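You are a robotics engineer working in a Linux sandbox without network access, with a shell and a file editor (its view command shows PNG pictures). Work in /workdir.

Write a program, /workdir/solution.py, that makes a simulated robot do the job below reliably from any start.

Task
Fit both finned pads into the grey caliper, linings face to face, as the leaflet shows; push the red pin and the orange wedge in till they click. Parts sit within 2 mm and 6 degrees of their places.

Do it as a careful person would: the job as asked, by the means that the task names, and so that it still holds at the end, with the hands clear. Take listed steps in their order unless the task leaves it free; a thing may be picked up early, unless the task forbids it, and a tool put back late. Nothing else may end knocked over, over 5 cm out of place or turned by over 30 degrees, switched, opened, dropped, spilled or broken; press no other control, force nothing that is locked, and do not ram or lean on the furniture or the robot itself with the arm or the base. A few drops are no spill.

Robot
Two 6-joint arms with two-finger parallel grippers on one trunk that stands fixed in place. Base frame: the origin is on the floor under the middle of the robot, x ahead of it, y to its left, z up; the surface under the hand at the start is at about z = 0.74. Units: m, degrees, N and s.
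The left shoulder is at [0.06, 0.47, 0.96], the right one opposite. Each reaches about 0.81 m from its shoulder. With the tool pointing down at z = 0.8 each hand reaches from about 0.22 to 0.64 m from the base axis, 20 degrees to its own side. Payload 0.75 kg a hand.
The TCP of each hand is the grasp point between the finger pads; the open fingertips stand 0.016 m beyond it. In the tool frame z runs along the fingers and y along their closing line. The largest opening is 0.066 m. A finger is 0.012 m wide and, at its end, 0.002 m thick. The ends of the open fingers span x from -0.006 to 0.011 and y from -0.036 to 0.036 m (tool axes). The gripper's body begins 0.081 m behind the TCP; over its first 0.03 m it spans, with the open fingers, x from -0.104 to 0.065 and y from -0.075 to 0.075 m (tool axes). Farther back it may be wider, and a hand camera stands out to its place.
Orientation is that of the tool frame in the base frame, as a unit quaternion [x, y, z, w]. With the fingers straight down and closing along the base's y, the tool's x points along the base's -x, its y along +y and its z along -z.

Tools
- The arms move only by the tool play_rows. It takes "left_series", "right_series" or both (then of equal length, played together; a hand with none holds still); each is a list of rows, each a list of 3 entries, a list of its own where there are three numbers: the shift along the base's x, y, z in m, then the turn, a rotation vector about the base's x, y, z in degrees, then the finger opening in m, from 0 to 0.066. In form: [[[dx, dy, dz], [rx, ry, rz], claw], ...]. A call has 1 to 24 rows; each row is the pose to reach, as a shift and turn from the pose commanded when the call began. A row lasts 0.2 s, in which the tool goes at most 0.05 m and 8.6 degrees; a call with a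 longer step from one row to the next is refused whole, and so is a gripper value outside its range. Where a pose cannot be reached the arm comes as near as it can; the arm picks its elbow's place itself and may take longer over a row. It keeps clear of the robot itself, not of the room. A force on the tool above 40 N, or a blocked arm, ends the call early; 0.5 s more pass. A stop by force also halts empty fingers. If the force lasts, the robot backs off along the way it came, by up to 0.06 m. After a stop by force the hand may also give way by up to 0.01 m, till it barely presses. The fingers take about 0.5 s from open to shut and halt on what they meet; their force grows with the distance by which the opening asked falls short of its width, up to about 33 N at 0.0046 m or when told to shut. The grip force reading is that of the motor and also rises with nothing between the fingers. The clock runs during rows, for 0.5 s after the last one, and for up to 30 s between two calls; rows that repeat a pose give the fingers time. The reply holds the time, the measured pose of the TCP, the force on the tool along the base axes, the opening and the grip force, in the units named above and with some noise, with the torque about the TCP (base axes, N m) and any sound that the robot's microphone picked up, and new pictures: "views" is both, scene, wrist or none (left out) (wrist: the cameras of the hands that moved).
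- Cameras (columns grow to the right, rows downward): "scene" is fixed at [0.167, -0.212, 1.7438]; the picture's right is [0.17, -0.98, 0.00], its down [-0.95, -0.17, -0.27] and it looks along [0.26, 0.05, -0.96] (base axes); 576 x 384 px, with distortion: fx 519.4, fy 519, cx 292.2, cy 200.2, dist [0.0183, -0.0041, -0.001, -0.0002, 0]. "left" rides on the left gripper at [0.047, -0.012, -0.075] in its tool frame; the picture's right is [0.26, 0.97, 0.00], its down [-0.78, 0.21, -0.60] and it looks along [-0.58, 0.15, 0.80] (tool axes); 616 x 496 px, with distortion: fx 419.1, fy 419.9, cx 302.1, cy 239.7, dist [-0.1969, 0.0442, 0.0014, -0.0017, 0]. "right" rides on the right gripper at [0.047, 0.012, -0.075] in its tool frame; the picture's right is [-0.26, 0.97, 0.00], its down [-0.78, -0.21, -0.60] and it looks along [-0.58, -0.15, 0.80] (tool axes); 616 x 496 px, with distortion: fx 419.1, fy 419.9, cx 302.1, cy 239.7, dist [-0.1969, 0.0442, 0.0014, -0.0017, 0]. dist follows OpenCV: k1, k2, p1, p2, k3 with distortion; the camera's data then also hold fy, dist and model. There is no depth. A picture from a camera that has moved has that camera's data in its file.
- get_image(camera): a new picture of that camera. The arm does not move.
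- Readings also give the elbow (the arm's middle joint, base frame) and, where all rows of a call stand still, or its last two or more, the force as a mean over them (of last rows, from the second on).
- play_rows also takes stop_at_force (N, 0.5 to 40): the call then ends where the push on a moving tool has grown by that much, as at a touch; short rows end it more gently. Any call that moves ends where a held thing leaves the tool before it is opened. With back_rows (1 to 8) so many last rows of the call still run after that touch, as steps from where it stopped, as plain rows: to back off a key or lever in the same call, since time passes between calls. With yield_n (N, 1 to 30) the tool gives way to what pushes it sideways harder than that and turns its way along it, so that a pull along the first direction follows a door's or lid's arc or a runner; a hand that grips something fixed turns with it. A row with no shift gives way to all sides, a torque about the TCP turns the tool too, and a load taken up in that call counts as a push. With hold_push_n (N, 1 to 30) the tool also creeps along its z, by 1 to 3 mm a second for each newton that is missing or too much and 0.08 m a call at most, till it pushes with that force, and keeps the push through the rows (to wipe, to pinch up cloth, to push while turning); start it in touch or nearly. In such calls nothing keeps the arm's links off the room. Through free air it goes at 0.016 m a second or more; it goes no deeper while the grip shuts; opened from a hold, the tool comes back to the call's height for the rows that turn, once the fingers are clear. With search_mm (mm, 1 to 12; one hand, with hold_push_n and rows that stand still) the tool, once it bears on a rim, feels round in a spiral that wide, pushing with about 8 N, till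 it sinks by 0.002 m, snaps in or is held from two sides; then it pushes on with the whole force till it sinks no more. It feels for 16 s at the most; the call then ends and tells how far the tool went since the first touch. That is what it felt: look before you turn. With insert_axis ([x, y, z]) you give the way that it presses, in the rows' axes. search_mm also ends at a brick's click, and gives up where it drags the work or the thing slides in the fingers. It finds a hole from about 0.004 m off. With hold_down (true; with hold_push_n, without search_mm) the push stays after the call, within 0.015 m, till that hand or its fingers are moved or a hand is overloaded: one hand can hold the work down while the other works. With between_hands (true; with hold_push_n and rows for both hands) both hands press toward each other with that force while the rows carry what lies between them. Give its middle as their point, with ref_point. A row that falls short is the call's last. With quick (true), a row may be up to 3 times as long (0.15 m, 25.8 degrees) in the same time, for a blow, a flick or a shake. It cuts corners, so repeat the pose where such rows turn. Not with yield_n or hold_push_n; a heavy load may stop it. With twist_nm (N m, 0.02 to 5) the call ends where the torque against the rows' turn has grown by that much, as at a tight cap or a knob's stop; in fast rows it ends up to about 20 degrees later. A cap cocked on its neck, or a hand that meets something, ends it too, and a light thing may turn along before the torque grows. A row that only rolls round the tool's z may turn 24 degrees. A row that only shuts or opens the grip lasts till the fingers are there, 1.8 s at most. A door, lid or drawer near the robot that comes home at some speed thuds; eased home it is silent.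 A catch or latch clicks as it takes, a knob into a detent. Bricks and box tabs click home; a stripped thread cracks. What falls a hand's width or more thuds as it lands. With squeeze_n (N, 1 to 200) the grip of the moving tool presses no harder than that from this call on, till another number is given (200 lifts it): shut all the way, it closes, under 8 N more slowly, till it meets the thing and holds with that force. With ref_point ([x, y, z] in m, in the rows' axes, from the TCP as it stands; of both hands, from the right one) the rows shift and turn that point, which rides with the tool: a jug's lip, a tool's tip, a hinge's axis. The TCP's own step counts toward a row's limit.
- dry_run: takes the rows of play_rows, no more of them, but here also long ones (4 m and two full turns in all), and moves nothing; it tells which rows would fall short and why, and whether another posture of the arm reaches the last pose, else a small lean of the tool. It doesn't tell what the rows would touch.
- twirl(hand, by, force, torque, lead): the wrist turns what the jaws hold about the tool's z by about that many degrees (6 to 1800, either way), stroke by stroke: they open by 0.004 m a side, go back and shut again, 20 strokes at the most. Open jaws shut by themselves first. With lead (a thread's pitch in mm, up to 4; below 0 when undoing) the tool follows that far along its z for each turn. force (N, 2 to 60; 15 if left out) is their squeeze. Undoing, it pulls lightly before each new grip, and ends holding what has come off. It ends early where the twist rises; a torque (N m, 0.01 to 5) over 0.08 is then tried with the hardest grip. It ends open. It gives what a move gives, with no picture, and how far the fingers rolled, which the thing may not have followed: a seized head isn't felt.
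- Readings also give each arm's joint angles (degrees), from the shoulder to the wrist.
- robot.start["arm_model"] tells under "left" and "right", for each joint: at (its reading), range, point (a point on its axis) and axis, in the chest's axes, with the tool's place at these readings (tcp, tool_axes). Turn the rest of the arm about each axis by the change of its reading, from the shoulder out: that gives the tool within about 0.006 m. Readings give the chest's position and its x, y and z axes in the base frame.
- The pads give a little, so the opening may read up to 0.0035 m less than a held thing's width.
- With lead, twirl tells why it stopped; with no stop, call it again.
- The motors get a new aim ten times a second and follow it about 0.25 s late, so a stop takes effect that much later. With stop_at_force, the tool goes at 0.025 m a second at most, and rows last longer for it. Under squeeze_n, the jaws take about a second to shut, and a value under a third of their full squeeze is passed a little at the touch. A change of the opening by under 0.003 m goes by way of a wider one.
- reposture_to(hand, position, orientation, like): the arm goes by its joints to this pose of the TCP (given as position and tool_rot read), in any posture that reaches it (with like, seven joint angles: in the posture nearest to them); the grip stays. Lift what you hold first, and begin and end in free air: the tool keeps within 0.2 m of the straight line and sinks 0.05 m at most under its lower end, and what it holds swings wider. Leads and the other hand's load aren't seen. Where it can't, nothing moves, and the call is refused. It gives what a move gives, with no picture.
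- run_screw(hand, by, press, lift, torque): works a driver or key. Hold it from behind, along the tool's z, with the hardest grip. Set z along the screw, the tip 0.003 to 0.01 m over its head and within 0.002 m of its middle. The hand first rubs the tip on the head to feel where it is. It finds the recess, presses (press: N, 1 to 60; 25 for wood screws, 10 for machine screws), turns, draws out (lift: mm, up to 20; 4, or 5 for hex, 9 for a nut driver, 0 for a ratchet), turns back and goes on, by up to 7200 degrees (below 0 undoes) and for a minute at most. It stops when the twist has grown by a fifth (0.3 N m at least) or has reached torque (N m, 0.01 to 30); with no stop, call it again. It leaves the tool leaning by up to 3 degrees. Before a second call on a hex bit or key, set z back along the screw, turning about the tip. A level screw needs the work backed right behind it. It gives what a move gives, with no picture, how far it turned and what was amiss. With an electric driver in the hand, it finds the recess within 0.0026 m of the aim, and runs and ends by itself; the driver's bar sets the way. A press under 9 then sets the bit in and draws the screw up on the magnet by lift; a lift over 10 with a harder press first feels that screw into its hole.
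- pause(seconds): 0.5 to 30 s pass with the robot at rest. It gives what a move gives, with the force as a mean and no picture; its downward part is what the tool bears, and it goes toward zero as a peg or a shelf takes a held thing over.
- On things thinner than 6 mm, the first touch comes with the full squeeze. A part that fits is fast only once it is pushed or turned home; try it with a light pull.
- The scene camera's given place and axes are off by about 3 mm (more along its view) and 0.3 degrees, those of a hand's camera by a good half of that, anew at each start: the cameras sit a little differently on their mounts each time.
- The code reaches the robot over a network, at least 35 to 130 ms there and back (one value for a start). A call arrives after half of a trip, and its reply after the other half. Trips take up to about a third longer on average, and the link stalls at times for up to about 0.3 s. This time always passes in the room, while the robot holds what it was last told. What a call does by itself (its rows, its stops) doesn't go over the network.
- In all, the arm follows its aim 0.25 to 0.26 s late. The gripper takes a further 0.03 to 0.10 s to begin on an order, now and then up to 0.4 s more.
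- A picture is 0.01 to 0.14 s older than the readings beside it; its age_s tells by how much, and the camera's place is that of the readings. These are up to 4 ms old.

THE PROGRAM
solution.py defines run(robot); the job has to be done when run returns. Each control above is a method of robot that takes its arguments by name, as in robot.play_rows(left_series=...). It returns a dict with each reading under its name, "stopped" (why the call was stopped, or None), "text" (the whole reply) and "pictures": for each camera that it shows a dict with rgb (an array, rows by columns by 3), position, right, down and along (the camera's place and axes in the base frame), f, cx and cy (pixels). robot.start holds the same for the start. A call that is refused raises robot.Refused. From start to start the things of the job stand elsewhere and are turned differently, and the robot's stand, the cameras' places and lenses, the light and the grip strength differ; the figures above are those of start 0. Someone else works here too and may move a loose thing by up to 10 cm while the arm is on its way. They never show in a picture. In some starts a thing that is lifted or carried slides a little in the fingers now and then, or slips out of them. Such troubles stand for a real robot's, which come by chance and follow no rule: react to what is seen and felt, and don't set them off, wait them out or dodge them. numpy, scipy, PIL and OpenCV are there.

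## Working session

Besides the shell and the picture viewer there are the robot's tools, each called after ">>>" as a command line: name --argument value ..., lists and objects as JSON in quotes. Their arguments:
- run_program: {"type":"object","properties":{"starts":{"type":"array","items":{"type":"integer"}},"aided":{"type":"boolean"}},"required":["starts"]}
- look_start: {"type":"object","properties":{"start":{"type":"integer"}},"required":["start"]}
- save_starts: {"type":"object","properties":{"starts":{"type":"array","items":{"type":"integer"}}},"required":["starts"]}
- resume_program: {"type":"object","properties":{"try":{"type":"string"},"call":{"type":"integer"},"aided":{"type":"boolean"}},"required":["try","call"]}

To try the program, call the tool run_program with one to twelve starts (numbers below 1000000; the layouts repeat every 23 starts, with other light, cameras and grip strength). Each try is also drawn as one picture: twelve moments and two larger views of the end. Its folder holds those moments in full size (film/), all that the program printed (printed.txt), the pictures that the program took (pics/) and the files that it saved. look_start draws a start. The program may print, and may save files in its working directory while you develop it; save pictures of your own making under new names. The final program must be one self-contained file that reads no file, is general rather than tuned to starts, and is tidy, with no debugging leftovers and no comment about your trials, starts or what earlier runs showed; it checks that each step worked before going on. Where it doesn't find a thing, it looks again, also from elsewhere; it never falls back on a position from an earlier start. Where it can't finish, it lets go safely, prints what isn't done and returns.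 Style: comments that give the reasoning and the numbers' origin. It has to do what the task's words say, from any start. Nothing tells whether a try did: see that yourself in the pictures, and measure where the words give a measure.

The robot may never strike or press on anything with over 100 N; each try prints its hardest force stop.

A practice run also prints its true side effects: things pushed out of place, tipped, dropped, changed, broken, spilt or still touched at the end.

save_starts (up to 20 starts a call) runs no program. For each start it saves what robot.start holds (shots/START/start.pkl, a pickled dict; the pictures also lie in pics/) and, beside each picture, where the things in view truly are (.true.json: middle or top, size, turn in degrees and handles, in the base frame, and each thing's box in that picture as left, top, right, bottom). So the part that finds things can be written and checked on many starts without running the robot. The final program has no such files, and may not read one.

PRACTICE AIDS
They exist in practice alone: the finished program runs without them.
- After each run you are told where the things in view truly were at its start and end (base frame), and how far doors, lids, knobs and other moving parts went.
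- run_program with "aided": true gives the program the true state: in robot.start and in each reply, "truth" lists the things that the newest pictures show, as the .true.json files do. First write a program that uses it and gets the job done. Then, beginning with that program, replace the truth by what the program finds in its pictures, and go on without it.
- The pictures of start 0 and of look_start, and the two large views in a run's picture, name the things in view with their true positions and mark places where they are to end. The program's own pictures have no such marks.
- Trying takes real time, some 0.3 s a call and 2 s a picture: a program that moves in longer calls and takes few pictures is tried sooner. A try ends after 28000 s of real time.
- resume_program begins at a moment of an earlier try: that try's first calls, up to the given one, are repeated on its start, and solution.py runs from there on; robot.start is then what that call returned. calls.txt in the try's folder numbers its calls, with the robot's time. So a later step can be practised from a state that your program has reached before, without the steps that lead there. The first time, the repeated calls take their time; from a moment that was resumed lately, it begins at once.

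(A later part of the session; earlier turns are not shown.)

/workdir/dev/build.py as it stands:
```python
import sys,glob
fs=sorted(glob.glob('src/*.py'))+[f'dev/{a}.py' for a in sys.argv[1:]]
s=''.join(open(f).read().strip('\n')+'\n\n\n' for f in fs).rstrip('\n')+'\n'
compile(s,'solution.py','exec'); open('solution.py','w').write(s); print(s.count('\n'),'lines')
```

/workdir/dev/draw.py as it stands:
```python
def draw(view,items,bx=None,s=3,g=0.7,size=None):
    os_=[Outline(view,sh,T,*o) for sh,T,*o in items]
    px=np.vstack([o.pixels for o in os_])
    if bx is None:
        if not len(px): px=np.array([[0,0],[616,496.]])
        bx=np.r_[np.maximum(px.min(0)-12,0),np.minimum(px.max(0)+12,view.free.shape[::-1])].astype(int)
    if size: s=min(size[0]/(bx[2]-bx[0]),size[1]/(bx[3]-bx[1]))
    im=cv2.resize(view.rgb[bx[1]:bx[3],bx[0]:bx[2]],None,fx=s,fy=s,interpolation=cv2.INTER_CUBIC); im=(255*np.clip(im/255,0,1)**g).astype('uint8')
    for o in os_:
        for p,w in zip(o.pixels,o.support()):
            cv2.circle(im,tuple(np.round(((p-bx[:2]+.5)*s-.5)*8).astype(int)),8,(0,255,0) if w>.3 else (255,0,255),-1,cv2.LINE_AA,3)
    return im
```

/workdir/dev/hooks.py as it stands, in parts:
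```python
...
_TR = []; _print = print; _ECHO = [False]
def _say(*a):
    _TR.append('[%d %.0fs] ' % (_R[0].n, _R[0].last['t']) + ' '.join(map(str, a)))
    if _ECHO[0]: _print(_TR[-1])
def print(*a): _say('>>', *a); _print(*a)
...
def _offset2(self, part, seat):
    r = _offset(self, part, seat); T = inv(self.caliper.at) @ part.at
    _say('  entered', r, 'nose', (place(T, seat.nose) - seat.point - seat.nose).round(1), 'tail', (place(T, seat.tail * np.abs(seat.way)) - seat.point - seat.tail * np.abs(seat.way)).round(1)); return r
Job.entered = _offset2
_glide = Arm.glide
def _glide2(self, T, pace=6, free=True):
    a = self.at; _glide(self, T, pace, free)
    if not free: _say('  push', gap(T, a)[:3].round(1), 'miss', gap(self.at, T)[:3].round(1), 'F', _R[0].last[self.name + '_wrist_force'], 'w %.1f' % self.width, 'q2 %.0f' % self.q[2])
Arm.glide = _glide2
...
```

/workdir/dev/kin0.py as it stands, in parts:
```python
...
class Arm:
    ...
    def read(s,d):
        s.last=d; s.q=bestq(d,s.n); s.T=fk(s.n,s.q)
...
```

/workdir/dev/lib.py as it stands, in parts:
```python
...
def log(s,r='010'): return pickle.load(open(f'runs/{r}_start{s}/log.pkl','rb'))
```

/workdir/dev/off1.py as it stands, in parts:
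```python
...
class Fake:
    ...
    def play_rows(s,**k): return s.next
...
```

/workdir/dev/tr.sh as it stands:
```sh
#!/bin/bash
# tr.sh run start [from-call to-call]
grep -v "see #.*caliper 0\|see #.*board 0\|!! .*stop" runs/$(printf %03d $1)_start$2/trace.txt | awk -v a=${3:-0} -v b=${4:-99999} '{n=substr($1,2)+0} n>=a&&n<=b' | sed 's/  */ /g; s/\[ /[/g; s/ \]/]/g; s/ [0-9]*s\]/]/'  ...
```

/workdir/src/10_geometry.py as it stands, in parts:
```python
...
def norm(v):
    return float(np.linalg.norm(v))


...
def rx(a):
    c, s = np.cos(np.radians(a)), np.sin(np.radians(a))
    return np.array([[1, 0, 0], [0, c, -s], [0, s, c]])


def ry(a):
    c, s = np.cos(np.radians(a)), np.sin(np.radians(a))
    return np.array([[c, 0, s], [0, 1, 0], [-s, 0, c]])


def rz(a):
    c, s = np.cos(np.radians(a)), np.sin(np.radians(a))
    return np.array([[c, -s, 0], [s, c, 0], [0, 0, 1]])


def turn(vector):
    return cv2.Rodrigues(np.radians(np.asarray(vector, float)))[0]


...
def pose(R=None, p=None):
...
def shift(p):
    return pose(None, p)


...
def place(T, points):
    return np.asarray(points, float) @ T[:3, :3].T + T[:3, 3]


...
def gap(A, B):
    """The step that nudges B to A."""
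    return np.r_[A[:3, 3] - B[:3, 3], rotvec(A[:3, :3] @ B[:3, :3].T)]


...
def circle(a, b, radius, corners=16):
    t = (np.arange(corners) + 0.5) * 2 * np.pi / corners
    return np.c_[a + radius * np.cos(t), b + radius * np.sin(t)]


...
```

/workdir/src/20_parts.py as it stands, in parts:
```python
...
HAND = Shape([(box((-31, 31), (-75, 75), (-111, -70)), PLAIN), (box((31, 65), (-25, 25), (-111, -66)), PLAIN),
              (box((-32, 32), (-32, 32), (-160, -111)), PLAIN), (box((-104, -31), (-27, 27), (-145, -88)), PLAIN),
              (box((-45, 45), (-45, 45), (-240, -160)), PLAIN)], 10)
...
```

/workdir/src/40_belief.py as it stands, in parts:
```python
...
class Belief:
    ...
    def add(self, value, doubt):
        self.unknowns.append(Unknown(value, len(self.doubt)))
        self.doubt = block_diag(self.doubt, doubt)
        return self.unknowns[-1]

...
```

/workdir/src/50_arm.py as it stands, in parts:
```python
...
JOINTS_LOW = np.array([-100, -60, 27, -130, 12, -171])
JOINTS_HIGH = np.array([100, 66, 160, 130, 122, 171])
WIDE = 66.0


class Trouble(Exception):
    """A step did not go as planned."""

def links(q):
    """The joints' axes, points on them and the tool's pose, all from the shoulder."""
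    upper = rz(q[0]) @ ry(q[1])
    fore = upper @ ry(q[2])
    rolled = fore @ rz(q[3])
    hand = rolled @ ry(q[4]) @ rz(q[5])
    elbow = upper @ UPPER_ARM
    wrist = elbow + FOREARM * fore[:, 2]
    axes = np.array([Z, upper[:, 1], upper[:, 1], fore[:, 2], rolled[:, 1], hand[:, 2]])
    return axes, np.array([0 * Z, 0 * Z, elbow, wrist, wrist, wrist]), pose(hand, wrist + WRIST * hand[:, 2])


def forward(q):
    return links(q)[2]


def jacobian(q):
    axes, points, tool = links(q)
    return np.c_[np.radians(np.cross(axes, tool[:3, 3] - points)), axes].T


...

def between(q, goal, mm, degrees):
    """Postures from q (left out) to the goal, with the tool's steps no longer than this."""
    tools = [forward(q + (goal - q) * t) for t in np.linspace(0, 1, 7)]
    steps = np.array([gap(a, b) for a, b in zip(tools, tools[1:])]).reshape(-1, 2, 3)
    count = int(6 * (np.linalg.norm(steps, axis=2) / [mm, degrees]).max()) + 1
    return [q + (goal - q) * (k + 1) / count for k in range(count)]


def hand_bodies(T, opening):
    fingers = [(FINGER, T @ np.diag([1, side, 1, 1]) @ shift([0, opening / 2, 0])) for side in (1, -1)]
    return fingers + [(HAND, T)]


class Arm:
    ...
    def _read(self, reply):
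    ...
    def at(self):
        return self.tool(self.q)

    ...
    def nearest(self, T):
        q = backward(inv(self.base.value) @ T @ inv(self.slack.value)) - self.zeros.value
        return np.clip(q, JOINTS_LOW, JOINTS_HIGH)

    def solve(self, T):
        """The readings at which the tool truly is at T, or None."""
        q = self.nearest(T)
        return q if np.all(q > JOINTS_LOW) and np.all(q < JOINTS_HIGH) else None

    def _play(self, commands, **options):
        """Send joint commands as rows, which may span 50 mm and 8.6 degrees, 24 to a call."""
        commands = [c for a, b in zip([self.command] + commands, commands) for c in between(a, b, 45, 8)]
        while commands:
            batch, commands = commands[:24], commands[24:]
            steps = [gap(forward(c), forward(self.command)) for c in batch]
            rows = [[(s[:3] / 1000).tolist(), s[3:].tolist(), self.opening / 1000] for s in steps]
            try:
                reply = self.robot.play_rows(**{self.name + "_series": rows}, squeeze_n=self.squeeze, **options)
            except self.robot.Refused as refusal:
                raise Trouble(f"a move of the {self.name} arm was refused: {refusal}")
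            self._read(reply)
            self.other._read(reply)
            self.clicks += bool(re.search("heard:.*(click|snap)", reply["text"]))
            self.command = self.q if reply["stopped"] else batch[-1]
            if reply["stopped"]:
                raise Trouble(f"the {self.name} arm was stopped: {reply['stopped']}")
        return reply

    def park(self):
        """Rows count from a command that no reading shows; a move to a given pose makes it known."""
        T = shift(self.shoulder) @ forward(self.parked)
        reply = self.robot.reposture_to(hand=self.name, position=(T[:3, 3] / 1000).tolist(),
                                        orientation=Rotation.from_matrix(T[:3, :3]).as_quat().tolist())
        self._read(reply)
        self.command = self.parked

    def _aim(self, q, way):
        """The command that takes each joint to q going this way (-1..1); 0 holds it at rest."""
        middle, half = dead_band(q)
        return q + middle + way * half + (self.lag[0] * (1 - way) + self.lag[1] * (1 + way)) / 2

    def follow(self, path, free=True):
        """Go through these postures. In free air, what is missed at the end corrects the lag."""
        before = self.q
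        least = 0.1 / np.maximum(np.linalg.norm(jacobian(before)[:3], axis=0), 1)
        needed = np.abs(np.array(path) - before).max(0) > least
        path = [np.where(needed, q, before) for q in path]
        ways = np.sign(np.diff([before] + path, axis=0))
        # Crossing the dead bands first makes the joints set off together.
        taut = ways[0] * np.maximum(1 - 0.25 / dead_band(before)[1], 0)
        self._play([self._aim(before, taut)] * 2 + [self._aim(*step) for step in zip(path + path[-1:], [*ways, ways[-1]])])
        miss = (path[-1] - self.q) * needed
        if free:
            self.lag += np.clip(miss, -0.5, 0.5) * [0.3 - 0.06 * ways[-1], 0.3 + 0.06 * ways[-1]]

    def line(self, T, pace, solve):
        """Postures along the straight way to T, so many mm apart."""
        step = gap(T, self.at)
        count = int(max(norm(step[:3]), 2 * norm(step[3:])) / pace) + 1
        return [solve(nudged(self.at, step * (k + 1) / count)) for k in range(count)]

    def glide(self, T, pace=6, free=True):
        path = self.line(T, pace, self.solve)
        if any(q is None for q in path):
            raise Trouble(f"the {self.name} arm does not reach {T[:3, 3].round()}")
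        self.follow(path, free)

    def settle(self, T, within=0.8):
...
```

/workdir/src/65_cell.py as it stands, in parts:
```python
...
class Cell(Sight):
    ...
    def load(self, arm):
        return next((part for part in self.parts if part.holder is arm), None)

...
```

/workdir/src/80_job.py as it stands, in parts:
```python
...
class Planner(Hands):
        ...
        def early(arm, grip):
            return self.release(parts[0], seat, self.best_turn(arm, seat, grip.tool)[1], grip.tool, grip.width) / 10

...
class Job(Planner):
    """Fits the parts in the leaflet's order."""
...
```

```bash
cd /workdir && dev/tr.sh 17 1 135 200 | head -90; grep -h "out of reach" runs/*/trace.txt | cut -c1-400 | head
```

```text
[136] see #84 r pin 0.46 n129 [-0.2 -0.4 -0.4 -1.4 -0.2 -0.]
[136] see #85 l pin 0.52 n113 [0. -0.1 0.7 0.7 0.1 0.]
[136] plan pin [293. -62. 766.] right w8 lean 35 skew 0 0s
[136] take pin right 
[139] see #87 r pin 0.47 n111 [0.4 -0.2 -0.2 -0.7 -0.1 -0.9]
[143] see #89 r pin 0.46 n122 [0. -0. -0.1 -0.7 -0.1 -0.5]
[146] push [0. 0. 28.] miss [1.1 1.3 4.3] F [-0.8, -1.2, -8.2] w 6.7 q2 117
[147] see #91 r pin 0.69 n113 [0.5 1. 2.2 5.5 0.7 -1.2]
[147] insert right pin
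[149] see #92 r pin 0.45 n121 [0.5 -0.9 -4.3 -5.7 0. 0.6]
[151] see #94 l pin 0.47 n121 [0.1 -0.2 0.9 0.6 0. -0.1]
[155] see #96 r pin 0.57 n120 [0. -0.1 -0.4 -1. 0. -0.7]
[156] see #98 l pin 0.47 n114 [0.2 -0.1 0.6 0.8 0. -0.]
[158] push [-0.1 8. 0.3] miss [2.5 -5.2 -4.3] F [-13.5, -16.1, 1.0] w 6.7 q2 78
[159] see #100 l pin 0.45 n97 [0. -0.2 -0. 0.1 -0. 0.1]
[159] entered False nose [1.1 -38.8 -4.1] tail [1.4 -38.7 -3.8]
[160] push [0. -14.2 -0.] miss [1.8 1.6 7.3] F [14.5, 14.3, -3.8] w 6.4 q2 82
[161] see #102 l pin 0.46 n117 [0.3 -0.7 -1.9 -2.9 -0. -0.3]
[164] see #104 r pin 0.58 n119 [-0.3 0.9 0.4 0.1 -0. 0.5]
[165] see #106 l pin 0.46 n114 [-0.1 -0.2 0.4 0.3 -0. -0.]
[167] push [-0.6 9.2 0.4] miss [0.5 -2.1 -2.2] F [-13.0, -15.5, 1.6] w 6.4 q2 80
[168] see #108 l pin 0.43 n96 [0. -0.1 -0.1 0.2 -0. 0.2]
[168] entered True nose [0.2 -37. -2.4] tail [0.5 -37. -2.4]
[169] push [-0.6 8. 2.4] miss [0.1 -2.3 -2.3] F [-11.6, -14.9, 3.4] w 6.4 q2 79
[170] push [-0.1 8. 2.3] miss [0. -2.8 -1.8] F [-13.1, -16.4, 1.8] w 6.4 q2 78
[171] push [-0. 8. 1.8] miss [0.4 -2.3 -1.5] F [-13.6, -17.1, 1.5] w 6.4 q2 76
[172] push [-0.4 8. 1.5] miss [1.2 -5.4 -2.] F [-16.9, -22.4, 4.6] w 6.7 q2 75
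[173] push [-1.2 8. 2.] miss [1.7 -7.3 -2.3] F [-21.1, -30.8, 7.3] w 6.7 q2 74
[174] >> Trouble: the right arm was stopped: stopped in row 8 (right hand): the force on the tool passed its limit at 40 N (the readings are from afte
[174] recover pin
[175] >> Trouble: the right arm was stopped: stopped in row 6 (right hand): the force on the tool passed its limit at 40 N (the readings are from afte
[175] inspect pin
[180] see #111 r pin 0.43 n96 [0.5 -1.8 -0.4 -0.4 0.2 -1.2]
[180] see #112 l pin 0.57 n75 [0.2 0. -1. -0.1 0. -0.1]
[180] plan pin [449. 60. 839.] right w8 lean 42 skew 0 0s
[180] take pin right 
[183] see #114 r pin 0.59 n80 [0.8 0.5 -0.6 -4.5 0. -1.7]
[188] see #116 r pin 0.55 n84 [0.2 -0.4 -0.5 -2.5 -0. -0.8]
[195] >> Trouble: the right arm was stopped: stopped in row 7 (right hand): the force on the tool passed its limit at 40 N (the readings are from afte
[195] recover pin
[196] >> Trouble: the right arm was stopped: stopped in row 7 (right hand): the force on the tool passed its limit at 40 N (the readings are from afte
[196] inspect pin
[200] see #119 r pin 0.53 n102 [1.4 -0.1 -0.1 0.3 0.5 -3.3]
[200] see #120 l pin 0.58 n95 [0.1 -0.1 0.2 -0.6 -0. -0.1]
[200] plan pin [450. 55. 839.] right w8 lean 42 skew 0 0s
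[200] take pin right 
[98 249s] !! ["right hand out of reach, approached as far as the arm can: row 15 (row 15: the arm would meet the robot's body; short by 0.005 m and 9.0 degrees)"]
[101 258s] !! ['right hand out of reach, approached as far as the arm can: row 5 (row 5: joint 4 at its end (1 is at the shoulder); short by 0.004 m and 3.0 degrees)']
[102 260s] !! ['right hand out of reach, approached as far as the arm can: row 1 (row 1: joint 4 at its end (1 is at the shoulder); short by 0.006 m and 6.0 degrees)']
[103 261s] !! ["right hand out of reach, approached as far as the arm can: row 3 (row 3: the arm would meet the robot's body; short by 0.016 m and 6.0 degrees)"]
[104 262s] !! ['right hand out of reach, approached as far as the arm can: row 1 (row 1: joint 4 at its end (1 is at the shoulder); short by 0.017 m and 6.0 degrees)']
```

```bash
cd /workdir && python3 - <<'E'
import pickle
L=pickle.load(open('runs/017_start1/log.pkl','rb'))['log']
print(L[0][2]['arm_model'])
for i,(n,k,d) in enumerate(L):
    if 'out of reach' in d['text']:
        print(i,n,d.keys()); print(d['text']); break
E
cat dev/lib.py | head -60; cat dev/show.py dev/zoom.py
```

```text
{'left': {'at': [50.76, 10.97, 0.0, 78.9, 0.0, 90.8, 50.73], 'range': [[-175.0, 175.0], [-104.0, 70.0], [0.0, 0.0], [2.0, 178.0], [-175.0, 175.0], [-105.0, 126.0], [-175.0, 175.0]], 'point': [[0.06, 0.47, -0.0481], [0.06, 0.47, 0.0], [0.06, 0.47, 0.0], [0.1331, 0.3805, 0.2832], [0.2596, 0.2256, 0.2836], [0.3229, 0.1482, 0.2839], [0.3221, 0.1491, 0.1791]], 'axis': [[0.0, 0.0, -1.0], [0.7745, 0.6326, 0.0], [0.0, 0.0, 0.0], [0.7745, 0.6326, 0.0], [-0.6326, 0.7745, -0.0023], [0.7745, 0.6326, 0.0], [0.0074, -0.009, 0.9999]], 'slides': [False, False, False, False, False, False, False], 'tcp': [0.3215, 0.15, 0.0841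], 'tool_axes': [[-1.0, -0.0004, 0.0066], [-0.0003, 1.0, 0.009], [-0.0066, 0.009, -0.9999]]}, 'right': {'at': [51.83, 16.44, 0.0, 71.87, 0.03, 92.54, 51.72], 'range': [[-175.0, 175.0], [-104.0, 70.0], [0.0, 0.0], [2.0, 178.0], [-175.0, 175.0], [-105.0, 126.0], [-175.0, 175.0]], 'point': [[0.06, -0.47, -0.048], [0.06, -0.47, 0.0], [0.06, -0.47, 0.0], [0.1478, -0.3583, 0.2709], [0.2713, -0.2012, 0.2768], [0.3331, -0.1226, 0.2797], [0.3321, -0.1238, 0.175]], 'axis': [[0.0, 0.0, 1.0], [-0.7862, 0.618, 0.0], [0.0, 0.0, 0.0], [-0.7862, 0.618, 0.0], [0.6177, 0.7859, 0.0296], [-0.7862, 0.618, 0.0004], [-0.0095, -0.0113, -0.9999]], 'slides': [False, False, False, False, False, False, False], 'tcp': [0.3313, -0.1248, 0.08], 'tool_axes': [[-1.0, -0.0012, 0.0087], [-0.0013, 0.9999, -0.0113], [-0.0087, -0.0113, -0.9999]]}}
98 play_rows dict_keys(['stopped', 'text', 't', 'left_position', 'left_tool_rot', 'left_wrist_force', 'left_torque', 'left_width', 'left_finger_force', 'left_joint angles', 'left_elbow', 'right_position', 'right_tool_rot', 'right_wrist_force', 'right_torque', 'right_width', 'right_finger_force', 'right_joint angles', 'right_elbow', 'right hand out of reach, approached as far as the arm can', "right joints allow a turn about the tool's z of", 'chest position', 'chest axes', 'pictures'])
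t: 249.3
left_position: [0.3003, 0.3391, 1.0335]
left_tool_rot: [0.003, 1.0, -0.003, 0.004]
left_wrist_force: [3.4, -2.6, -3.2]
left_torque: [-0.05, -0.21, 0.02]
left_width: 0.0658
left_finger_force: 0.1
left_joint angles: [28.6, -16.2, 0.0, 112.2, 0.0, 83.4, 28.2]
left_elbow: [0.0369, 0.4829, 1.2649]
right_position: [0.2305, -0.0867, 0.8156]
right_tool_rot: [-0.259, 0.951, -0.14, 0.094]
right_wrist_force: [-1.3, -7.6, 2.1]
right_torque: [0.16, 0.07, -0.05]
right_width: 0.0658
right_finger_force: 0.0
right_joint angles: [74.3, 31.0, 0.0, 96.5, -19.7, 62.6, 54.5]
right_elbow: [0.116, -0.272, 1.1869]
right hand out of reach, approached as far as the arm can: row 15 (row 15: the arm would meet the robot's body; short by 0.005 m and 9.0 degrees)
right joints allow a turn about the tool's z of: [70.0, 0.0]
chest position: [0.0001, -0.0001, 0.9598]
chest axes: [[1.0, 0.0, 0.0], [0.0, 1.0, 0.0], [0.0, 0.0, 1.0]]
import os; os.environ['OMP_NUM_THREADS']=os.environ['OPENBLAS_NUM_THREADS']='1'
import sys,pickle,glob,time,json; sys.path.insert(0,'.')
for f in sorted(glob.glob('src/*.py')): exec(compile(open(f).read(),f,'exec'))
from plot import grid,panel
exec(open('dev/draw.py').read())
np.set_printoptions(precision=2,suppress=True,linewidth=190)
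STARTS=[1,2,3,4,5,6,9,10,11,12,16,18]
def log(s,r='010'): return pickle.load(open(f'runs/{r}_start{s}/log.pkl','rb'))
# show.py run start [overlay numbers | pN for the picture of call N]
import sys,pickle,glob,os,cv2,numpy as np; sys.path.insert(0,'.')
from plot import grid
for f in glob.glob('v/*.png'): os.remove(f)
F='runs/%s_start%s/'%(sys.argv[1].zfill(3),sys.argv[2]); D=pickle.load(open(F+'log.pkl','rb')); ims=[];big=False
for a in sys.argv[3:] or ['0-999']:
    if a[0]=='p':
        for p in D['log'][int(a[1:])][2]['pictures'].values():
            im=(255*(cv2.imdecode(p['rgb'],1)/255.)**.7).astype('uint8'); cv2.putText(im,a,(2,12),0,.5,(255,255,0)); ims.append(im); big=True
    else:
        r=list(map(int,a.split('-'))); ims+=[cv2.imdecode(i,1) for i in D['ims'][r[0]:r[-1]+1]]
grid(ims,min(len(ims),3 if big else 6),'v/a.png')
# zoom.py run start scale call:x0,y0,x1,y1 ...
import sys,pickle,glob,os,cv2,numpy as np; sys.path.insert(0,'.')
from plot import grid
for f in glob.glob('v/*.png'): os.remove(f)
D=pickle.load(open('runs/%s_start%s/log.pkl'%(sys.argv[1].zfill(3),sys.argv[2]),'rb')); s=float(sys.argv[3]); ims=[]
for a in sys.argv[4:]:
    n,b=a.split(':'); x0,y0,x1,y1=map(int,b.split(','))
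    for p in D['log'][int(n)][2]['pictures'].values():
        im=cv2.resize(cv2.imdecode(p['rgb'],1)[y0:y1,x0:x1],None,fx=s,fy=s,interpolation=cv2.INTER_CUBIC)
        im=(255*(im/255.)**.55).astype('uint8'); cv2.putText(im,n,(2,12),0,.5,(255,255,0)); ims.append(im)
grid(ims,min(len(ims),3),'v/a.png')
```

```bash
cd /workdir
cat > dev/x4.py <<'E'
import pickle
def run(robot):
    np.set_printoptions(precision=2, suppress=True, linewidth=200)
    job = Job(robot)
    for arm in sorted(job.arms, key=lambda arm: -arm.side * arm.at[1, 3]): arm.park()
    rng = np.random.default_rng(0); out = []; shown = set()
    for arm in job.arms:
        n = 0
        while n < (900 if arm.side < 0 else 400):
            p = [rng.uniform(150, 380), rng.uniform(-300, 300), rng.uniform(745, 1050)]
            R = turn(rng.uniform(0, 75) * rz(rng.uniform(0, 360)) @ X) @ rz(rng.uniform(0, 360)) @ rx(180)
            q = arm.solve(pose(R, p))
            if q is None: continue
            w = links(q)[1][3] + arm.shoulder
            if min(w[0], p[0]) > 260: continue
            n += 1
            cs = between(arm.command, q, 80, 25)[:24]
            rows = [[(s[:3] / 1000).tolist(), s[3:].tolist(), .066] for s in [gap(forward(c), forward(arm.command)) for c in cs]]
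            try: d = robot.dry_run(**{arm.name + '_series': rows})
            except robot.Refused as e: d = {'text': 'REFUSED ' + str(e)}
            out.append((arm.name, cs, d))
            k = re.sub(r'[-0-9., ]+', '', d['text'])[:60]
            if k not in shown and len(shown) < 4: shown.add(k); print(len(cs), str(d)[:700])
    pickle.dump(out, open('dry.pkl', 'wb'))
    # resync tests, low over the bench
    arm = job.arms[0]
    arm.follow([arm.nearest(pose(ry(180), [300, -200, 800]))])
    for i in range(3):
        q0 = arm.q; c = arm._aim(arm.q, 0); T = shift(arm.shoulder) @ forward(c)
        try:
            d = robot.reposture_to(hand=arm.name, position=(T[:3, 3] / 1000).tolist(), orientation=Rotation.from_matrix(T[:3, :3]).as_quat().tolist())
            arm._read(d); arm.command = c; print('reposture', d['t'], arm.q - q0, [l for l in d['text'].split('\n') if not l.startswith(('left', 'right', 'chest', 't:'))])
        except robot.Refused as e: print('refused', e)
        arm.glide(shift([0, 10, 0]) @ arm.at)
E
python3 dev/build.py x4
```

```text
1712 lines
```

>>> run_program --starts '[1]'

```text
start 1: the program ran to its end; ended at 156 s after 1309 calls; force stops 0; side effects: none; picture: runs/018_start1/film.png
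truly, at the start (base frame, m): finned pad middle [0.497, 0.204, 0.743], turned 157.0 degrees; finned pad middle [0.359, 0.049, 0.743], turned 180.0 degrees; pad pin middle [0.293, -0.063, 0.766], turned 22.0 degrees; transport wedge middle [0.363, -0.058, 0.779], turned -82.0 degrees; pad board middle [0.313, 0.12, 0.752], turned -120.0 degrees; pin board middle [0.328, -0.062, 0.754], turned -82.0 degrees; chain box middle [0.325, -0.23, 0.754], turned -2.0 degrees; address label middle [0.49, -0.29, 0.815], turned -90.0 degrees; cleat box middle [0.31, -0.31, 0.753], turned 3.0 degrees; label feeder middle [0.516, -0.29, 0.777], turned -90.0 degrees; sealant bottle middle [0.285, -0.385, 0.777], turned -90.0 degrees; rim tape roll middle [0.37, -0.385, 0.753], turned -90.0 degrees; brake leaflet middle [0.662, 0.183, 0.873], turned -91.0 degrees; bar end stopper middle [0.35, 0.442, 0.768], turned -90.0 degrees
truly, at the end (base frame, m): finned pad middle [0.497, 0.204, 0.743], turned 157.0 degrees; finned pad middle [0.359, 0.049, 0.743], turned 180.0 degrees; pad pin middle [0.293, -0.063, 0.766], turned 22.0 degrees; transport wedge middle [0.363, -0.058, 0.779], turned -82.0 degrees; chain box middle [0.325, -0.23, 0.754], turned -2.0 degrees; pin board middle [0.328, -0.062, 0.754], turned -82.0 degrees; cleat box middle [0.31, -0.31, 0.753], turned 3.0 degrees; sealant bottle middle [0.285, -0.385, 0.777], turned -90.0 degrees; address label middle [0.49, -0.29, 0.815], turned -90.0 degrees; rim tape roll middle [0.37, -0.385, 0.753], turned -90.0 degrees; label feeder middle [0.516, -0.29, 0.777], turned -90.0 degrees; bar end stopper middle [0.35, 0.442, 0.768], turned -90.0 degrees; pad board middle [0.313, 0.12, 0.752], turned -120.0 degrees; lock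 collar middle [0.35, 0.504, 0.772], turned 2.0 degrees; right grip rest middle [0.35, 0.56, 0.756], turned -90.0 degrees; shipping carton left bottom flap middle [0.328, -0.535, 0.748], turned to 0.0 degrees (shut 90.0, open 0.0)
truly, parts that move: shipping carton left bottom flap turns from 90 (shut) to 0 (open) degrees: 0 at the start, 0 to 0 on the way, 0 at the end; shipping carton left wall turns from 90 (shut) to 0 (open) degrees: 2 at the start, 2 to 2 on the way, 2 at the end
10 {'stopped': None, 'text': 'right hand would fall short: row 10 (row 10: joint 2 at its end (1 is at the shoulder); short by 0.069 m and 298.0 degrees; another posture of the arm reaches the last pose)', 'right hand would fall short': 'row 10 (row 10: joint 2 at its end (1 is at the shoulder); short by 0.069 m and 298.0 degrees; another posture of the arm reaches the last pose)', 'pictures': {}}
7 {'stopped': None, 'text': "right hand would fall short: row 7 (row 7: the arm would meet the robot's body; short by 0.049 m and 6.0 degrees; no clear posture reaches the last pose from here)", 'right hand would fall short': "row 7 (row 7: the arm would meet the robot's body; short by 0.049 m and 6.0 degrees; no clear posture reaches the last pose from here)", 'pictures': {}}
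6 {'stopped': None, 'text': 'every row is in reach', 'every row is in reach': '', 'pictures': {}}
10 {'stopped': None, 'text': 'right hand would fall short: row 8 (row 8: the arm is stretched; short by 0.056 m and 277.0 degrees; another posture of the arm reaches the last pose)', 'right hand would fall short': 'row 8 (row 8: the arm is stretched; short by 0.056 m and 277.0 degrees; another posture of the arm reaches the last pose)', 'pictures': {}}
reposture 149.2 [ 0.   -0.01  0.03  0.    0.08  0.  ] []
reposture 151.6 [ 0.07  0.07 -0.07 -0.02 -0.1   0.13] []
reposture 154.1 [ 0.04 -0.04 -0.   -0.01 -0.17  0.08] []
```

```bash
cd /workdir && cat > dev/body.py <<'E'
exec(open('dev/lib.py').read())
import collections
D=pickle.load(open('runs/018_start1/dry.pkl','rb'))
why=collections.Counter()
S=[]
for name,cs,d in D:
    t=d['text']; sh=np.array([60,470*(1 if name=='left' else -1),960.])
    if t.startswith('every'): why['ok']+=1; S+=[(sh,cs[-1],0)]; continue
    m=re.search(r'\(row (\d+): ([^;]*);',t)
    if not m: why[t[:80]]+=1; continue
    why[m[2]]+=1
    k=int(m[1])-1
    if 'body' in m[2]:
        S+=[(sh,cs[k],1)]
        first=int(re.search(r'short: rows? (\d+)',t)[1])-1
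        if first>0: S+=[(sh,cs[first-1],0)]
    elif why[m[2]]<4: print(t[:200],cs[k].round())
print(why)
pickle.dump(S,open('dev/body.pkl','wb'))
E
python3 dev/body.py
```

```text
right hand would fall short: row 10 (row 10: joint 2 at its end (1 is at the shoulder); short by 0.069 m and 298.0 degrees; another posture of the arm reaches the last pose) [ 84.  49.  67. -83.  55. -49.]
right hand would fall short: row 8, 9, 10 (row 8: joint 6 at its end (1 is at the shoulder); short by 0.007 m and 45.0 degrees; another posture of the arm reaches the last pose) [ 52.   8. 114. -45.  31. -95.]
right hand would fall short: row 9, 10, 11 (row 9: joint 6 at its end (1 is at the shoulder); short by 0.01 m and 85.0 degrees; another posture of the arm reaches the last pose) [ 61.  26. 113. -60.  58. -88.]
right hand would fall short: row 8, 9, 10 (row 8: joint 6 at its end (1 is at the shoulder); short by 0.004 m and 63.0 degrees; another posture of the arm reaches the last pose) [  64.    2.  106.  -10.  109. -127.]
right hand would fall short: row 8 (row 8: the arm is stretched; short by 0.056 m and 277.0 degrees; another posture of the arm reaches the last pose) [ 68.  36.  68. -60.  56. -95.]
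right hand would fall short: row 9, 10 (row 9: the arm is stretched; short by 0.022 m and 155.0 degrees; another posture of the arm reaches the last pose) [  58.   44.   44.   41.   96. -137.]
right hand would fall short: row 9 (row 9: the arm is stretched; short by 0.057 m and 302.0 degrees; another posture of the arm reaches the last pose) [  72.   40.   57.  -64.   60. -105.]
right hand would fall short: row 9, 10 (row 9: joint 4 at its end (1 is at the shoulder); short by 0.017 m and 69.0 degrees; another posture of the arm reaches the last pose) [  67.   38.  109. -104.   51.  -45.]
right hand would fall short: row 8 (row 8: joint 2, 5, 6 at its end (1 is at the shoulder); short by 0.008 m and 52.0 degrees; another posture of the arm reaches the last pose) [  45.   64.   61.   41.  110. -141.]
right hand would fall short: row 9 (row 9: joint 4 at its end (1 is at the shoulder); short by 0.005 m and 22.0 degrees; another posture of the arm reaches the last pose) [  69.   -4.  139. -121.   22.  -21.]
right hand would fall short: row 10, 11 (row 10: joint 2 at its end (1 is at the shoulder); short by 0.053 m and 239.0 degrees; no clear posture reaches the last pose from here) [ 78.  43.  77. -35.  19. -94.]
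right hand would fall short: row 9 (row 9: the arm can't take that pose from this posture; short by 0.014 m and 58.0 degrees; another posture of the arm reaches the last pose) [ 85.  23. 109. -93.  37. -20.]
right hand would fall short: row 9, 10 (row 9: the arm can't take that pose from this posture; short by 0.011 m and 55.0 degrees; another posture of the arm reaches the last pose) [ 84.   6. 127. -93.  40. -25.]
right hand would fall short: row 10 (row 10: joint 4 at its end (1 is at the shoulder); short by 0.016 m and 66.0 degrees; no clear posture reaches the last pose from here; it does with the tool turne [  80.   37.   99. -103.   54.  -25.]
right hand would fall short: row 9, 10 (row 9: the arm can't take that pose from this posture; short by 0.013 m and 76.0 degrees; no clear posture reaches the last pose from here; it does with the too [ 58.  23. 132. -99.  37. -43.]
left hand would fall short: row 9, 10, 11 (row 9: joint 5 at its end (1 is at the shoulder); short by 0.037 m and 299.0 degrees; another posture of the arm reaches the last pose) [-70.  50.  46.  46. 107. 131.]
left hand would fall short: row 12 (row 12: joint 2 at its end (1 is at the shoulder); short by 0.064 m and 276.0 degrees; another posture of the arm reaches the last pose) [-92.  40.  83.  93.  40.  19.]
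Counter({'ok': 829, "the arm would meet the robot's body": 226, 'joint 6 at its end (1 is at the shoulder)': 207, 'the arm is stretched': 16, "the arm can't take that pose from this posture": 10, 'joint 4 at its end (1 is at the shoulder)': 7, 'joint 2 at its end (1 is at the shoulder)': 3, 'joint 2, 5, 6 at its end (1 is at the shoulder)': 1, 'joint 5 at its end (1 is at the shoulder)': 1})
```

```bash
cd /workdir && cat > dev/body.py <<'E'
exec(open('dev/lib.py').read())
import collections
from scipy.optimize import minimize
D=pickle.load(open('runs/018_start1/dry.pkl','rb'))
why=collections.Counter()
S=[]
for name,cs,d in D:
    t=d['text']; sh=np.array([60,470*(1 if name=='left' else -1),960.])
    rv=np.array([gap(forward(c),pose(ry(180)))[3:] for c in cs])
    if len(rv)>1 and np.linalg.norm(np.diff(rv,axis=0),axis=1).max()>100: continue
    if t.startswith('every'): why['ok']+=1; S+=[(sh,cs[-1],0)]; continue
    m=re.search(r'\(row (\d+): ([^;]*);',t)
    why[m[2]]+=1
    k=int(m[1])-1
    if 'body' in m[2]:
        S+=[(sh,cs[k],1)]
        first=int(re.search(r'short: rows? (\d+)',t)[1])-1
        if first>0: S+=[(sh,cs[first-1],0)]
print(why)
lab=np.array([s[2] for s in S])
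W=np.array([links(q)[1][3]+sh for sh,q,_ in S]); E=np.array([links(q)[1][2]+sh for sh,q,_ in S]); T=np.array([shift(sh)@forward(q) for sh,q,_ in S]); side=np.array([np.sign(s[0][1]) for s in S])
im=np.full((500,1500,3),255,np.uint8)
for w,t,l,sd in zip(W,T,lab,side):
    c=(255,0,0) if l else (0,160,0)
    cv2.circle(im,(int(250-w[1]*-sd*.6),int(450-w[0])),2,c,-1)
    if abs(w[1])<120: cv2.circle(im,(int(550+w[0]),int(1300-w[2])),2,c,-1)
    P=place(t,HAND.corners); p=P[np.argmin(np.hypot(P[:,0],P[:,1]))]
    cv2.circle(im,(int(1250-p[1]*-sd*.6),int(450-p[0])),2,c,-1)
for k in range(0,401,100): cv2.line(im,(0,450-k),(500,450-k),(200,200,200)); cv2.line(im,(550+k,0),(550+k,500),(200,200,200)); cv2.line(im,(1000,450-k),(1500,450-k),(200,200,200))
for k in range(-300,301,100): cv2.line(im,(int(250+k*.6),0),(int(250+k*.6),500),(200,200,200));cv2.line(im,(int(1250+k*.6),0),(int(1250+k*.6),500),(200,200,200))
os.system('rm v/*.png'); cv2.imwrite('v/a.png',im[...,::-1])
pickle.dump((W,E,T,lab,side),open('dev/body.pkl','wb'))
E
python3 dev/body.py
```

```text
Counter({'ok': 829, "the arm would meet the robot's body": 200})
```

View /workdir/v/a.png

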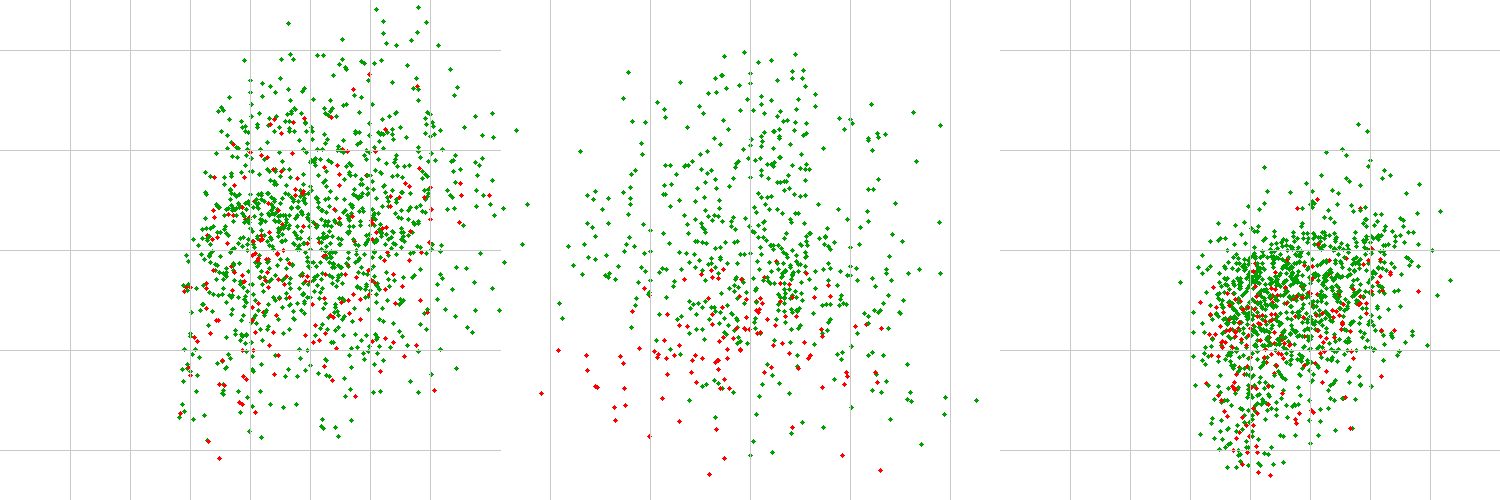

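```bash
cd /workdir && cat > dev/body2.py <<'E'
exec(open('dev/lib.py').read())
W,E,T,lab,side=pickle.load(open('dev/body.pkl','rb'))
im=np.full((500,1500,3),255,np.uint8)
for l in (0,1):
  for w,t,e in zip(W[lab==l],T[lab==l],E[lab==l]):
    c=(255,0,0) if l else (0,160,0); p=t[:3,3]
    cv2.line(im,(int(50+500*l+w[0]),int(1200-w[2])),(int(50+500*l+p[0]),int(1200-p[2])),c,1)
    cv2.circle(im,(int(1050+p[0]),int(1200-p[2])),2,c,-1)
for o in (50,550,1050):
  for k in range(0,401,100): cv2.line(im,(o+k,0),(o+k,500),(200,200,200))
for k in range(0,501,100): cv2.line(im,(0,k),(1500,k),(200,200,200))
os.system('rm v/*.png'); cv2.imwrite('v/a.png',im[...,::-1])
E
python3 dev/body2.py
```

```text
(no output)
```

View /workdir/v/a.png

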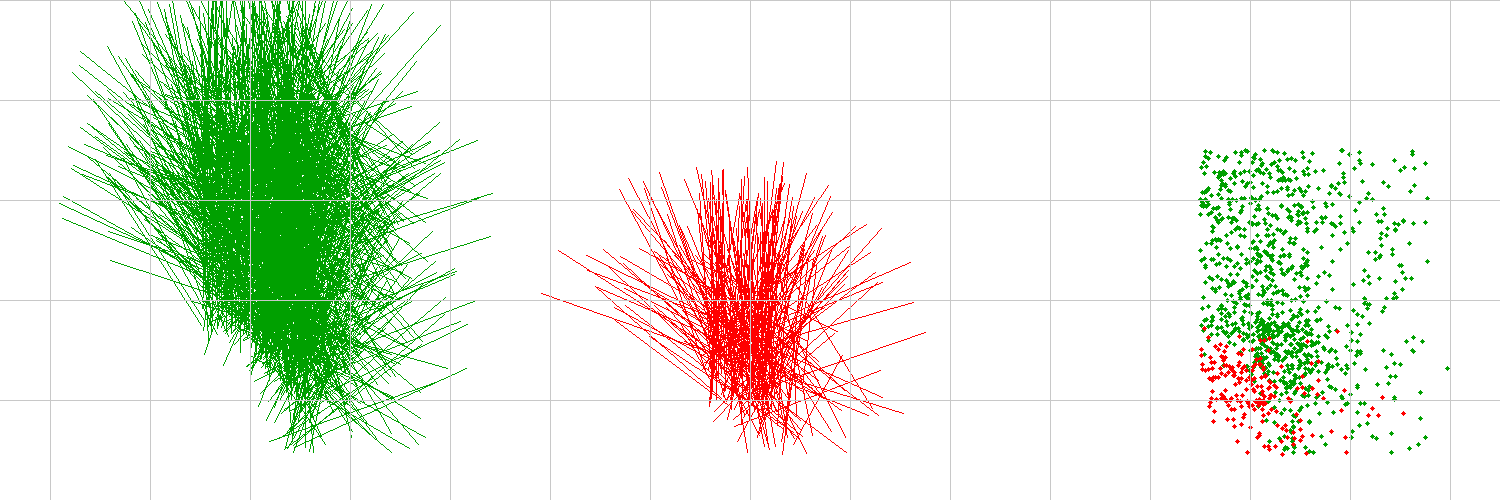

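```bash
cd /workdir && cat > dev/body2.py <<'E'
exec(open('dev/lib.py').read())
from scipy.optimize import minimize
W,E,T,lab,side=pickle.load(open('dev/body.pkl','rb'))
def sd(P,x1,z0,z1):
    d=np.stack([P[...,0]-x1,np.maximum(P[...,2]-z1,z0-P[...,2])],-1); return np.linalg.norm(np.maximum(d,0),axis=-1)+np.minimum(d.max(-1),0)
pts=np.vstack([place(at,s.probes[::3]) for s,at in hand_bodies(pose(),66)]+[HAND.corners])
P=np.einsum('nij,kj->nki',T[:,:3,:3],pts)+T[:,None,:3,3]
best=[]
for x1 in range(80,200,10):
  for z1 in range(780,900,10):
    for z0 in (0,):
      d=sd(P,x1,z0,z1).min(1); th=d[lab==1].max(); best.append(((d[lab==0]<th).sum(),x1,z0,z1,round(th),round(d[lab==0].min())))
print(sorted(best)[:6])
# spheres along the tool's axis and beside it
def model(v):
    c=v[3:].reshape(-1,4); C=np.einsum('nij,kj->nki',T[:,:3,:3],np.vstack([c[:,:3],c[:,:3]*[1,-1,1]]))+T[:,None,:3,3]
    return (sd(C,*v[:3])-np.r_[c[:,3],c[:,3]]).min(1)
rng=np.random.default_rng(0)
for i in range(4):
    v=np.r_[150,700,840, 0,20,0,30, 0,30,-60,50, -50,0,-110,50,0,0,-150,50]+rng.normal(0,10,19)
    for s in (10,4,2):
        v=minimize(lambda v:np.logaddexp(0,(2*lab-1)*model(v)/s).sum(),v).x
    d=model(v); print(v.round(),((d<0)!=lab).sum())
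E
python3 dev/body2.py
```

```text
[(np.int64(47), 160, 0, 830, 15, -17), (np.int64(52), 170, 0, 840, 3, -27), (np.int64(52), 180, 0, 850, -7, -37), (np.int64(52), 190, 0, 860, -17, -47), (np.int64(53), 160, 0, 820, 22, -12), (np.int64(53), 170, 0, 830, 10, -22)]
[ 171.  699.  827.    2.   32.   -7.   26.    2.   21.  -68.   53.  -63.  -10. -110.   46.  -11.  -12. -160.   47.] 12
[ 168.  699.  824.    2.   33.   -6.   29.   -4.   20.  -72.   62.  -86.   -2. -113.   35.   -7.   19. -167.   44.] 11
[ 168.  715.  824.    2.   33.   -6.   29.   -4.   20.  -72.   62.  -91.    2. -120.   35.    7.  -43. -162.   23.] 13
[ 167.  688.  822.   -2.    7.   -3.    2.    2.   33.   -4.   29.  -34.   -0. -118.   77.   -3.  -17.  -66.   63.] 15
```

```bash
cd /workdir
python3 - <<'E'
import re
def sub(f,a,b,n=1):
    s=open(f).read(); assert s.count(a)>=1,(f,a); open(f,'w').write(s.replace(a,b) if n==0 else s.replace(a,b,n))
f='src/50_arm.py'
sub(f,'''def between(q, goal, mm, degrees):''','''def yielding(q, force):
    """By how much the commands must lead the joints for the tool to push with this force."""
    return np.degrees(np.degrees(force @ jacobian(q)[:3]) / 1000 / STIFFNESS)


def allowed(q):
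    """Whether a posture lies within the joints' ranges and off the beam across the robot's front."""
    beyond = np.maximum(place(forward(q), BALLS)[:, ::2] - BEAM, 0)
    return np.all(q > JOINTS_LOW) and np.all(q < JOINTS_HIGH) and np.all(np.hypot(*beyond.T) > RADII + 5)


def hands_clear(A, B):
    """Whether the robot lets its two hands stand at these poses."""
    return np.all(np.linalg.norm(place(A, BALLS)[:, None] - place(B, BALLS), axis=2) > RADII[:, None] + RADII)


def between(q, goal, mm, degrees):''')
sub(f,'''WIDE = 66.0
''','''STIFFNESS = np.array([140, 265, 227, 78, 37, 10])  # N m a radian: torque readings over the joints' lag
WIDE = 66.0
# The robot cuts a move short where these balls round a hand meet its own body, whose front edge
# lies at this x and z from a shoulder; both are mapped with dry_run.
BALLS = np.array([(2, 33, -6), (2, -33, -6), (-4, 20, -72), (-4, -20, -72), (-88, 0, -116), (0, 0, -165)])
RADII = np.array([29, 29, 62, 62, 35, 60])
BEAM = np.array([108, -136])
''')
sub(f,'''        return q if np.all(q > JOINTS_LOW) and np.all(q < JOINTS_HIGH) else None''','''        return q if allowed(q) else None''')
s=open(f).read()
a=s.index('    def _play('); b=s.index('    def _aim(')
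s=s[:a]+'''    def _play(self, commands, **options):
        """Send joint commands as rows of at most 50 mm and 8.6 degrees, under half a turn to a call."""
        commands = [c for a, b in zip([self.command] + commands, commands) for c in between(a, b, 45, 8)]
        while commands:
            batch, commands = commands[:21], commands[21:]
            steps = [gap(forward(c), forward(self.command)) for c in batch]
            rows = [[(s[:3] / 1000).tolist(), s[3:].tolist(), self.opening / 1000] for s in steps]
            try:
                reply = self.robot.play_rows(**{self.name + "_series": rows}, squeeze_n=self.squeeze, **options)
            except self.robot.Refused as refusal:
                raise Trouble(f"a move of the {self.name} arm was refused: {refusal}")
            self._read(reply)
            self.other._read(reply)
            self.clicks += bool(re.search("heard:.*(click|snap)", reply["text"]))
            self.command = batch[-1]
            if reply["stopped"] or "out of reach" in reply["text"]:
                self.assign(self._aim(self.q, 0))
                raise Stopped(f"the {self.name} arm fell short: {reply['stopped'] or 'out of reach'}")
        return reply

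    def assign(self, command):
        """Rows count from a command that no reading shows; a move to a given pose makes it known."""
        T = shift(self.shoulder) @ forward(command)
        try:
            reply = self.robot.reposture_to(hand=self.name, position=(T[:3, 3] / 1000).tolist(),
                                            orientation=Rotation.from_matrix(T[:3, :3]).as_quat().tolist())
            self._read(reply)
            self.command = self.q if reply["stopped"] else command
        except self.robot.Refused:
            self.command = self.q  # off by no more than the lag, which the next moves correct

'''+s[b:]
open(f,'w').write(s)
sub(f,'''def links(q):''','''class Stopped(Trouble):
    """The robot ended a move early."""


def links(q):''')
sub(f,'''    def follow(self, path, free=True):
        """Go through these postures. In free air, what is missed at the end corrects the lag."""''','''    def follow(self, path, force=None):
        """Go through these postures, pushing with a force; with none, what is missed corrects the lag."""''')
sub(f,'''        self._play([self._aim(before, taut)] * 2 + [self._aim(*step) for step in zip(path + path[-1:], [*ways, ways[-1]])])
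        miss = (path[-1] - self.q) * needed
        if free:
''','''        steps = [(before, taut)] * 2 + [*zip(path, ways), (path[-1], ways[-1])]
        self._play([self._aim(q, way) + (0 if force is None else yielding(q, force)) for q, way in steps])
        miss = (path[-1] - self.q) * needed
        if force is None:
''')
sub(f,'''    def glide(self, T, pace=6, free=True):
        path = self.line(T, pace, self.solve)
        if any(q is None for q in path):
            raise Trouble(f"the {self.name} arm does not reach {T[:3, 3].round()}")
        self.follow(path, free)
''','''    def glide(self, T, pace=6, force=None):
        path = self.line(T, pace, self.solve)
        if any(q is None for q in path):
            raise Trouble(f"the {self.name} arm does not reach {T[:3, 3].round()}")
        self.follow(path, force)
''')
sub('dev/hooks.py','''def _glide2(self, T, pace=6, free=True):
    a = self.at; _glide(self, T, pace, free)
    if not free: _say('  push', gap(T, a)[:3].round(1), 'miss',''','''def _glide2(self, T, pace=6, force=None):
    a = self.at; _glide(self, T, pace, force)
    if force is not None: _say('  push', gap(T, a)[:3].round(1), '%.0fN' % norm(force), 'miss',''')
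sub('dev/hooks.py',"""    _say('  entered', r, 'nose', (place(T, seat.nose) - seat.point - seat.nose).round(1), 'tail', (place(T, seat.tail * np.abs(seat.way)) - seat.point - seat.tail * np.abs(seat.way)).round(1)); return r""",
"""    _say('  entered', r, 'nose', (place(T, seat.nose) - seat.point - seat.nose).round(1), 'tail', (place(T, seat.tail * np.abs(seat.way)) - seat.point - seat.tail * np.abs(seat.way)).round(1))
    if _TR[-1] == _TR[-2]: _TR.pop()
    return r""")
E
grep -n "free=False\|park()" src/*.py; cat dev/plan1.py
```

```text
src/70_hands.py:97:        arm.glide(shift(away) @ arm.at, 4, free=False)
src/70_hands.py:143:        arm.glide(goal, 2, free=False)
src/70_hands.py:151:        arm.follow(arm.line(arm.at @ shift(-30 * Z), 5, arm.nearest), free=False)
src/80_job.py:143:            arm.glide(tool(seat.mouth - 6), 2, free=False)
src/80_job.py:147:            arm.glide(shift(self.way_out(part, seat)) @ arm.at, 3, free=False)
src/80_job.py:170:            arm.glide(shift(-aim * way) @ home, 2, free=False)
src/80_job.py:212:        arm.glide(shift(-8 * way) @ arm.at @ shift(-25 * Z), free=False)
src/80_job.py:258:                    arm.follow(arm.line(shift(self.way_out(self.load(arm), seat)) @ arm.at, 4, arm.nearest), free=False)
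src/80_job.py:267:            arm.park()
from lib import *
class R: start=log(1)[0]['d']
def truth(s):
    th={}
    for f in glob.glob(f'shots/{s}/pics/*.true.json'):
        for t in json.load(open(f))['things']: th[(t['name'],tuple(t['centre']))]=t
    return list(th.values())
def world(s):
    j=Job(R); T=truth(s); g=lambda n:[t for t in T if t['name']==n]; c=lambda t:1000*np.array(t['centre'])
    p=c(g('chain box')[0])+[125,310,0] if g('chain box') else c(g('bar end stopper')[0])+[100,-362,0] if g('bar end stopper') else c(g('pad board')[0])+[50,-135,0]
    j.caliper.put(shift([p[0],p[1],740]),1,1)
    for th,n in((j.pad_board,'pad board'),(j.pin_board,'pin board')):
        t=g(n)[0]; th.put(pose(rz(t['yaw']+90),[*c(t)[:2],740]),1,1)
    t=(g('brake leaflet') or [dict(centre={11:[.715,.1,0],16:[.71,-.11,0]}.get(s,[.69,-.03,0]),yaw=-90)])[0]
    j.leaflet.put(pose(rz(t['yaw']+90),[*c(t)[:2],740])@shift([-96.5,0,0]),1,1)
    j.pin.put(j.pin_board.at@shift([-35,-21.3,26]),1,1); j.wedge.put(j.pin_board.at@shift([35,0,12]),1,1)
    for pad,t in zip(j.pads,g('finned pad')):
        M=pose(rz(t['yaw']+90)@rx(t['tilt']),c(t))@shift(-PAD.middle); M[2,3]+=max(0,740-place(M,PAD.corners)[:,2].min()); pad.put(M,1,1)
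    return j
def lean(g): return angle(g.tool[:3,2],-Z)
def job(s):
    j=world(s); o='%2d %s '%(s,j.caliper.at[:2,3]); loose=list(j.pads); t0=time.time()
    for seat,things in zip(j.seats,(loose,loose,[j.pin],[j.wedge])):
        try:
            for _ in range(3):
                th,arm,g,T=j.plan(things,seat); o+='%s%.0f/%.0f/%.0f(%.1f %.1f)'%(arm.name[0],g.width,lean(g),90-angle(g.axes[:,2],X),j.reach_cost(arm,th.at,g),j.way_in(th,th.at,g)[1])
                if T is None: break
                th.put(T,1,1); o+='>'
        except Trouble as e: o+='FAIL '+str(e)[:20]; th=things[0]
        th.put(j.caliper.at@seat.at(seat.turns[0]),1,1,j.caliper); things.remove(th); o+=' | '
    return o+'%.0fs'%(time.time()-t0)
if __name__=='__main__':
    import multiprocessing as mp
    for r in mp.Pool(2).imap(job,[int(a) for a in sys.argv[1:]] or range(23)): print(r,flush=True)
```

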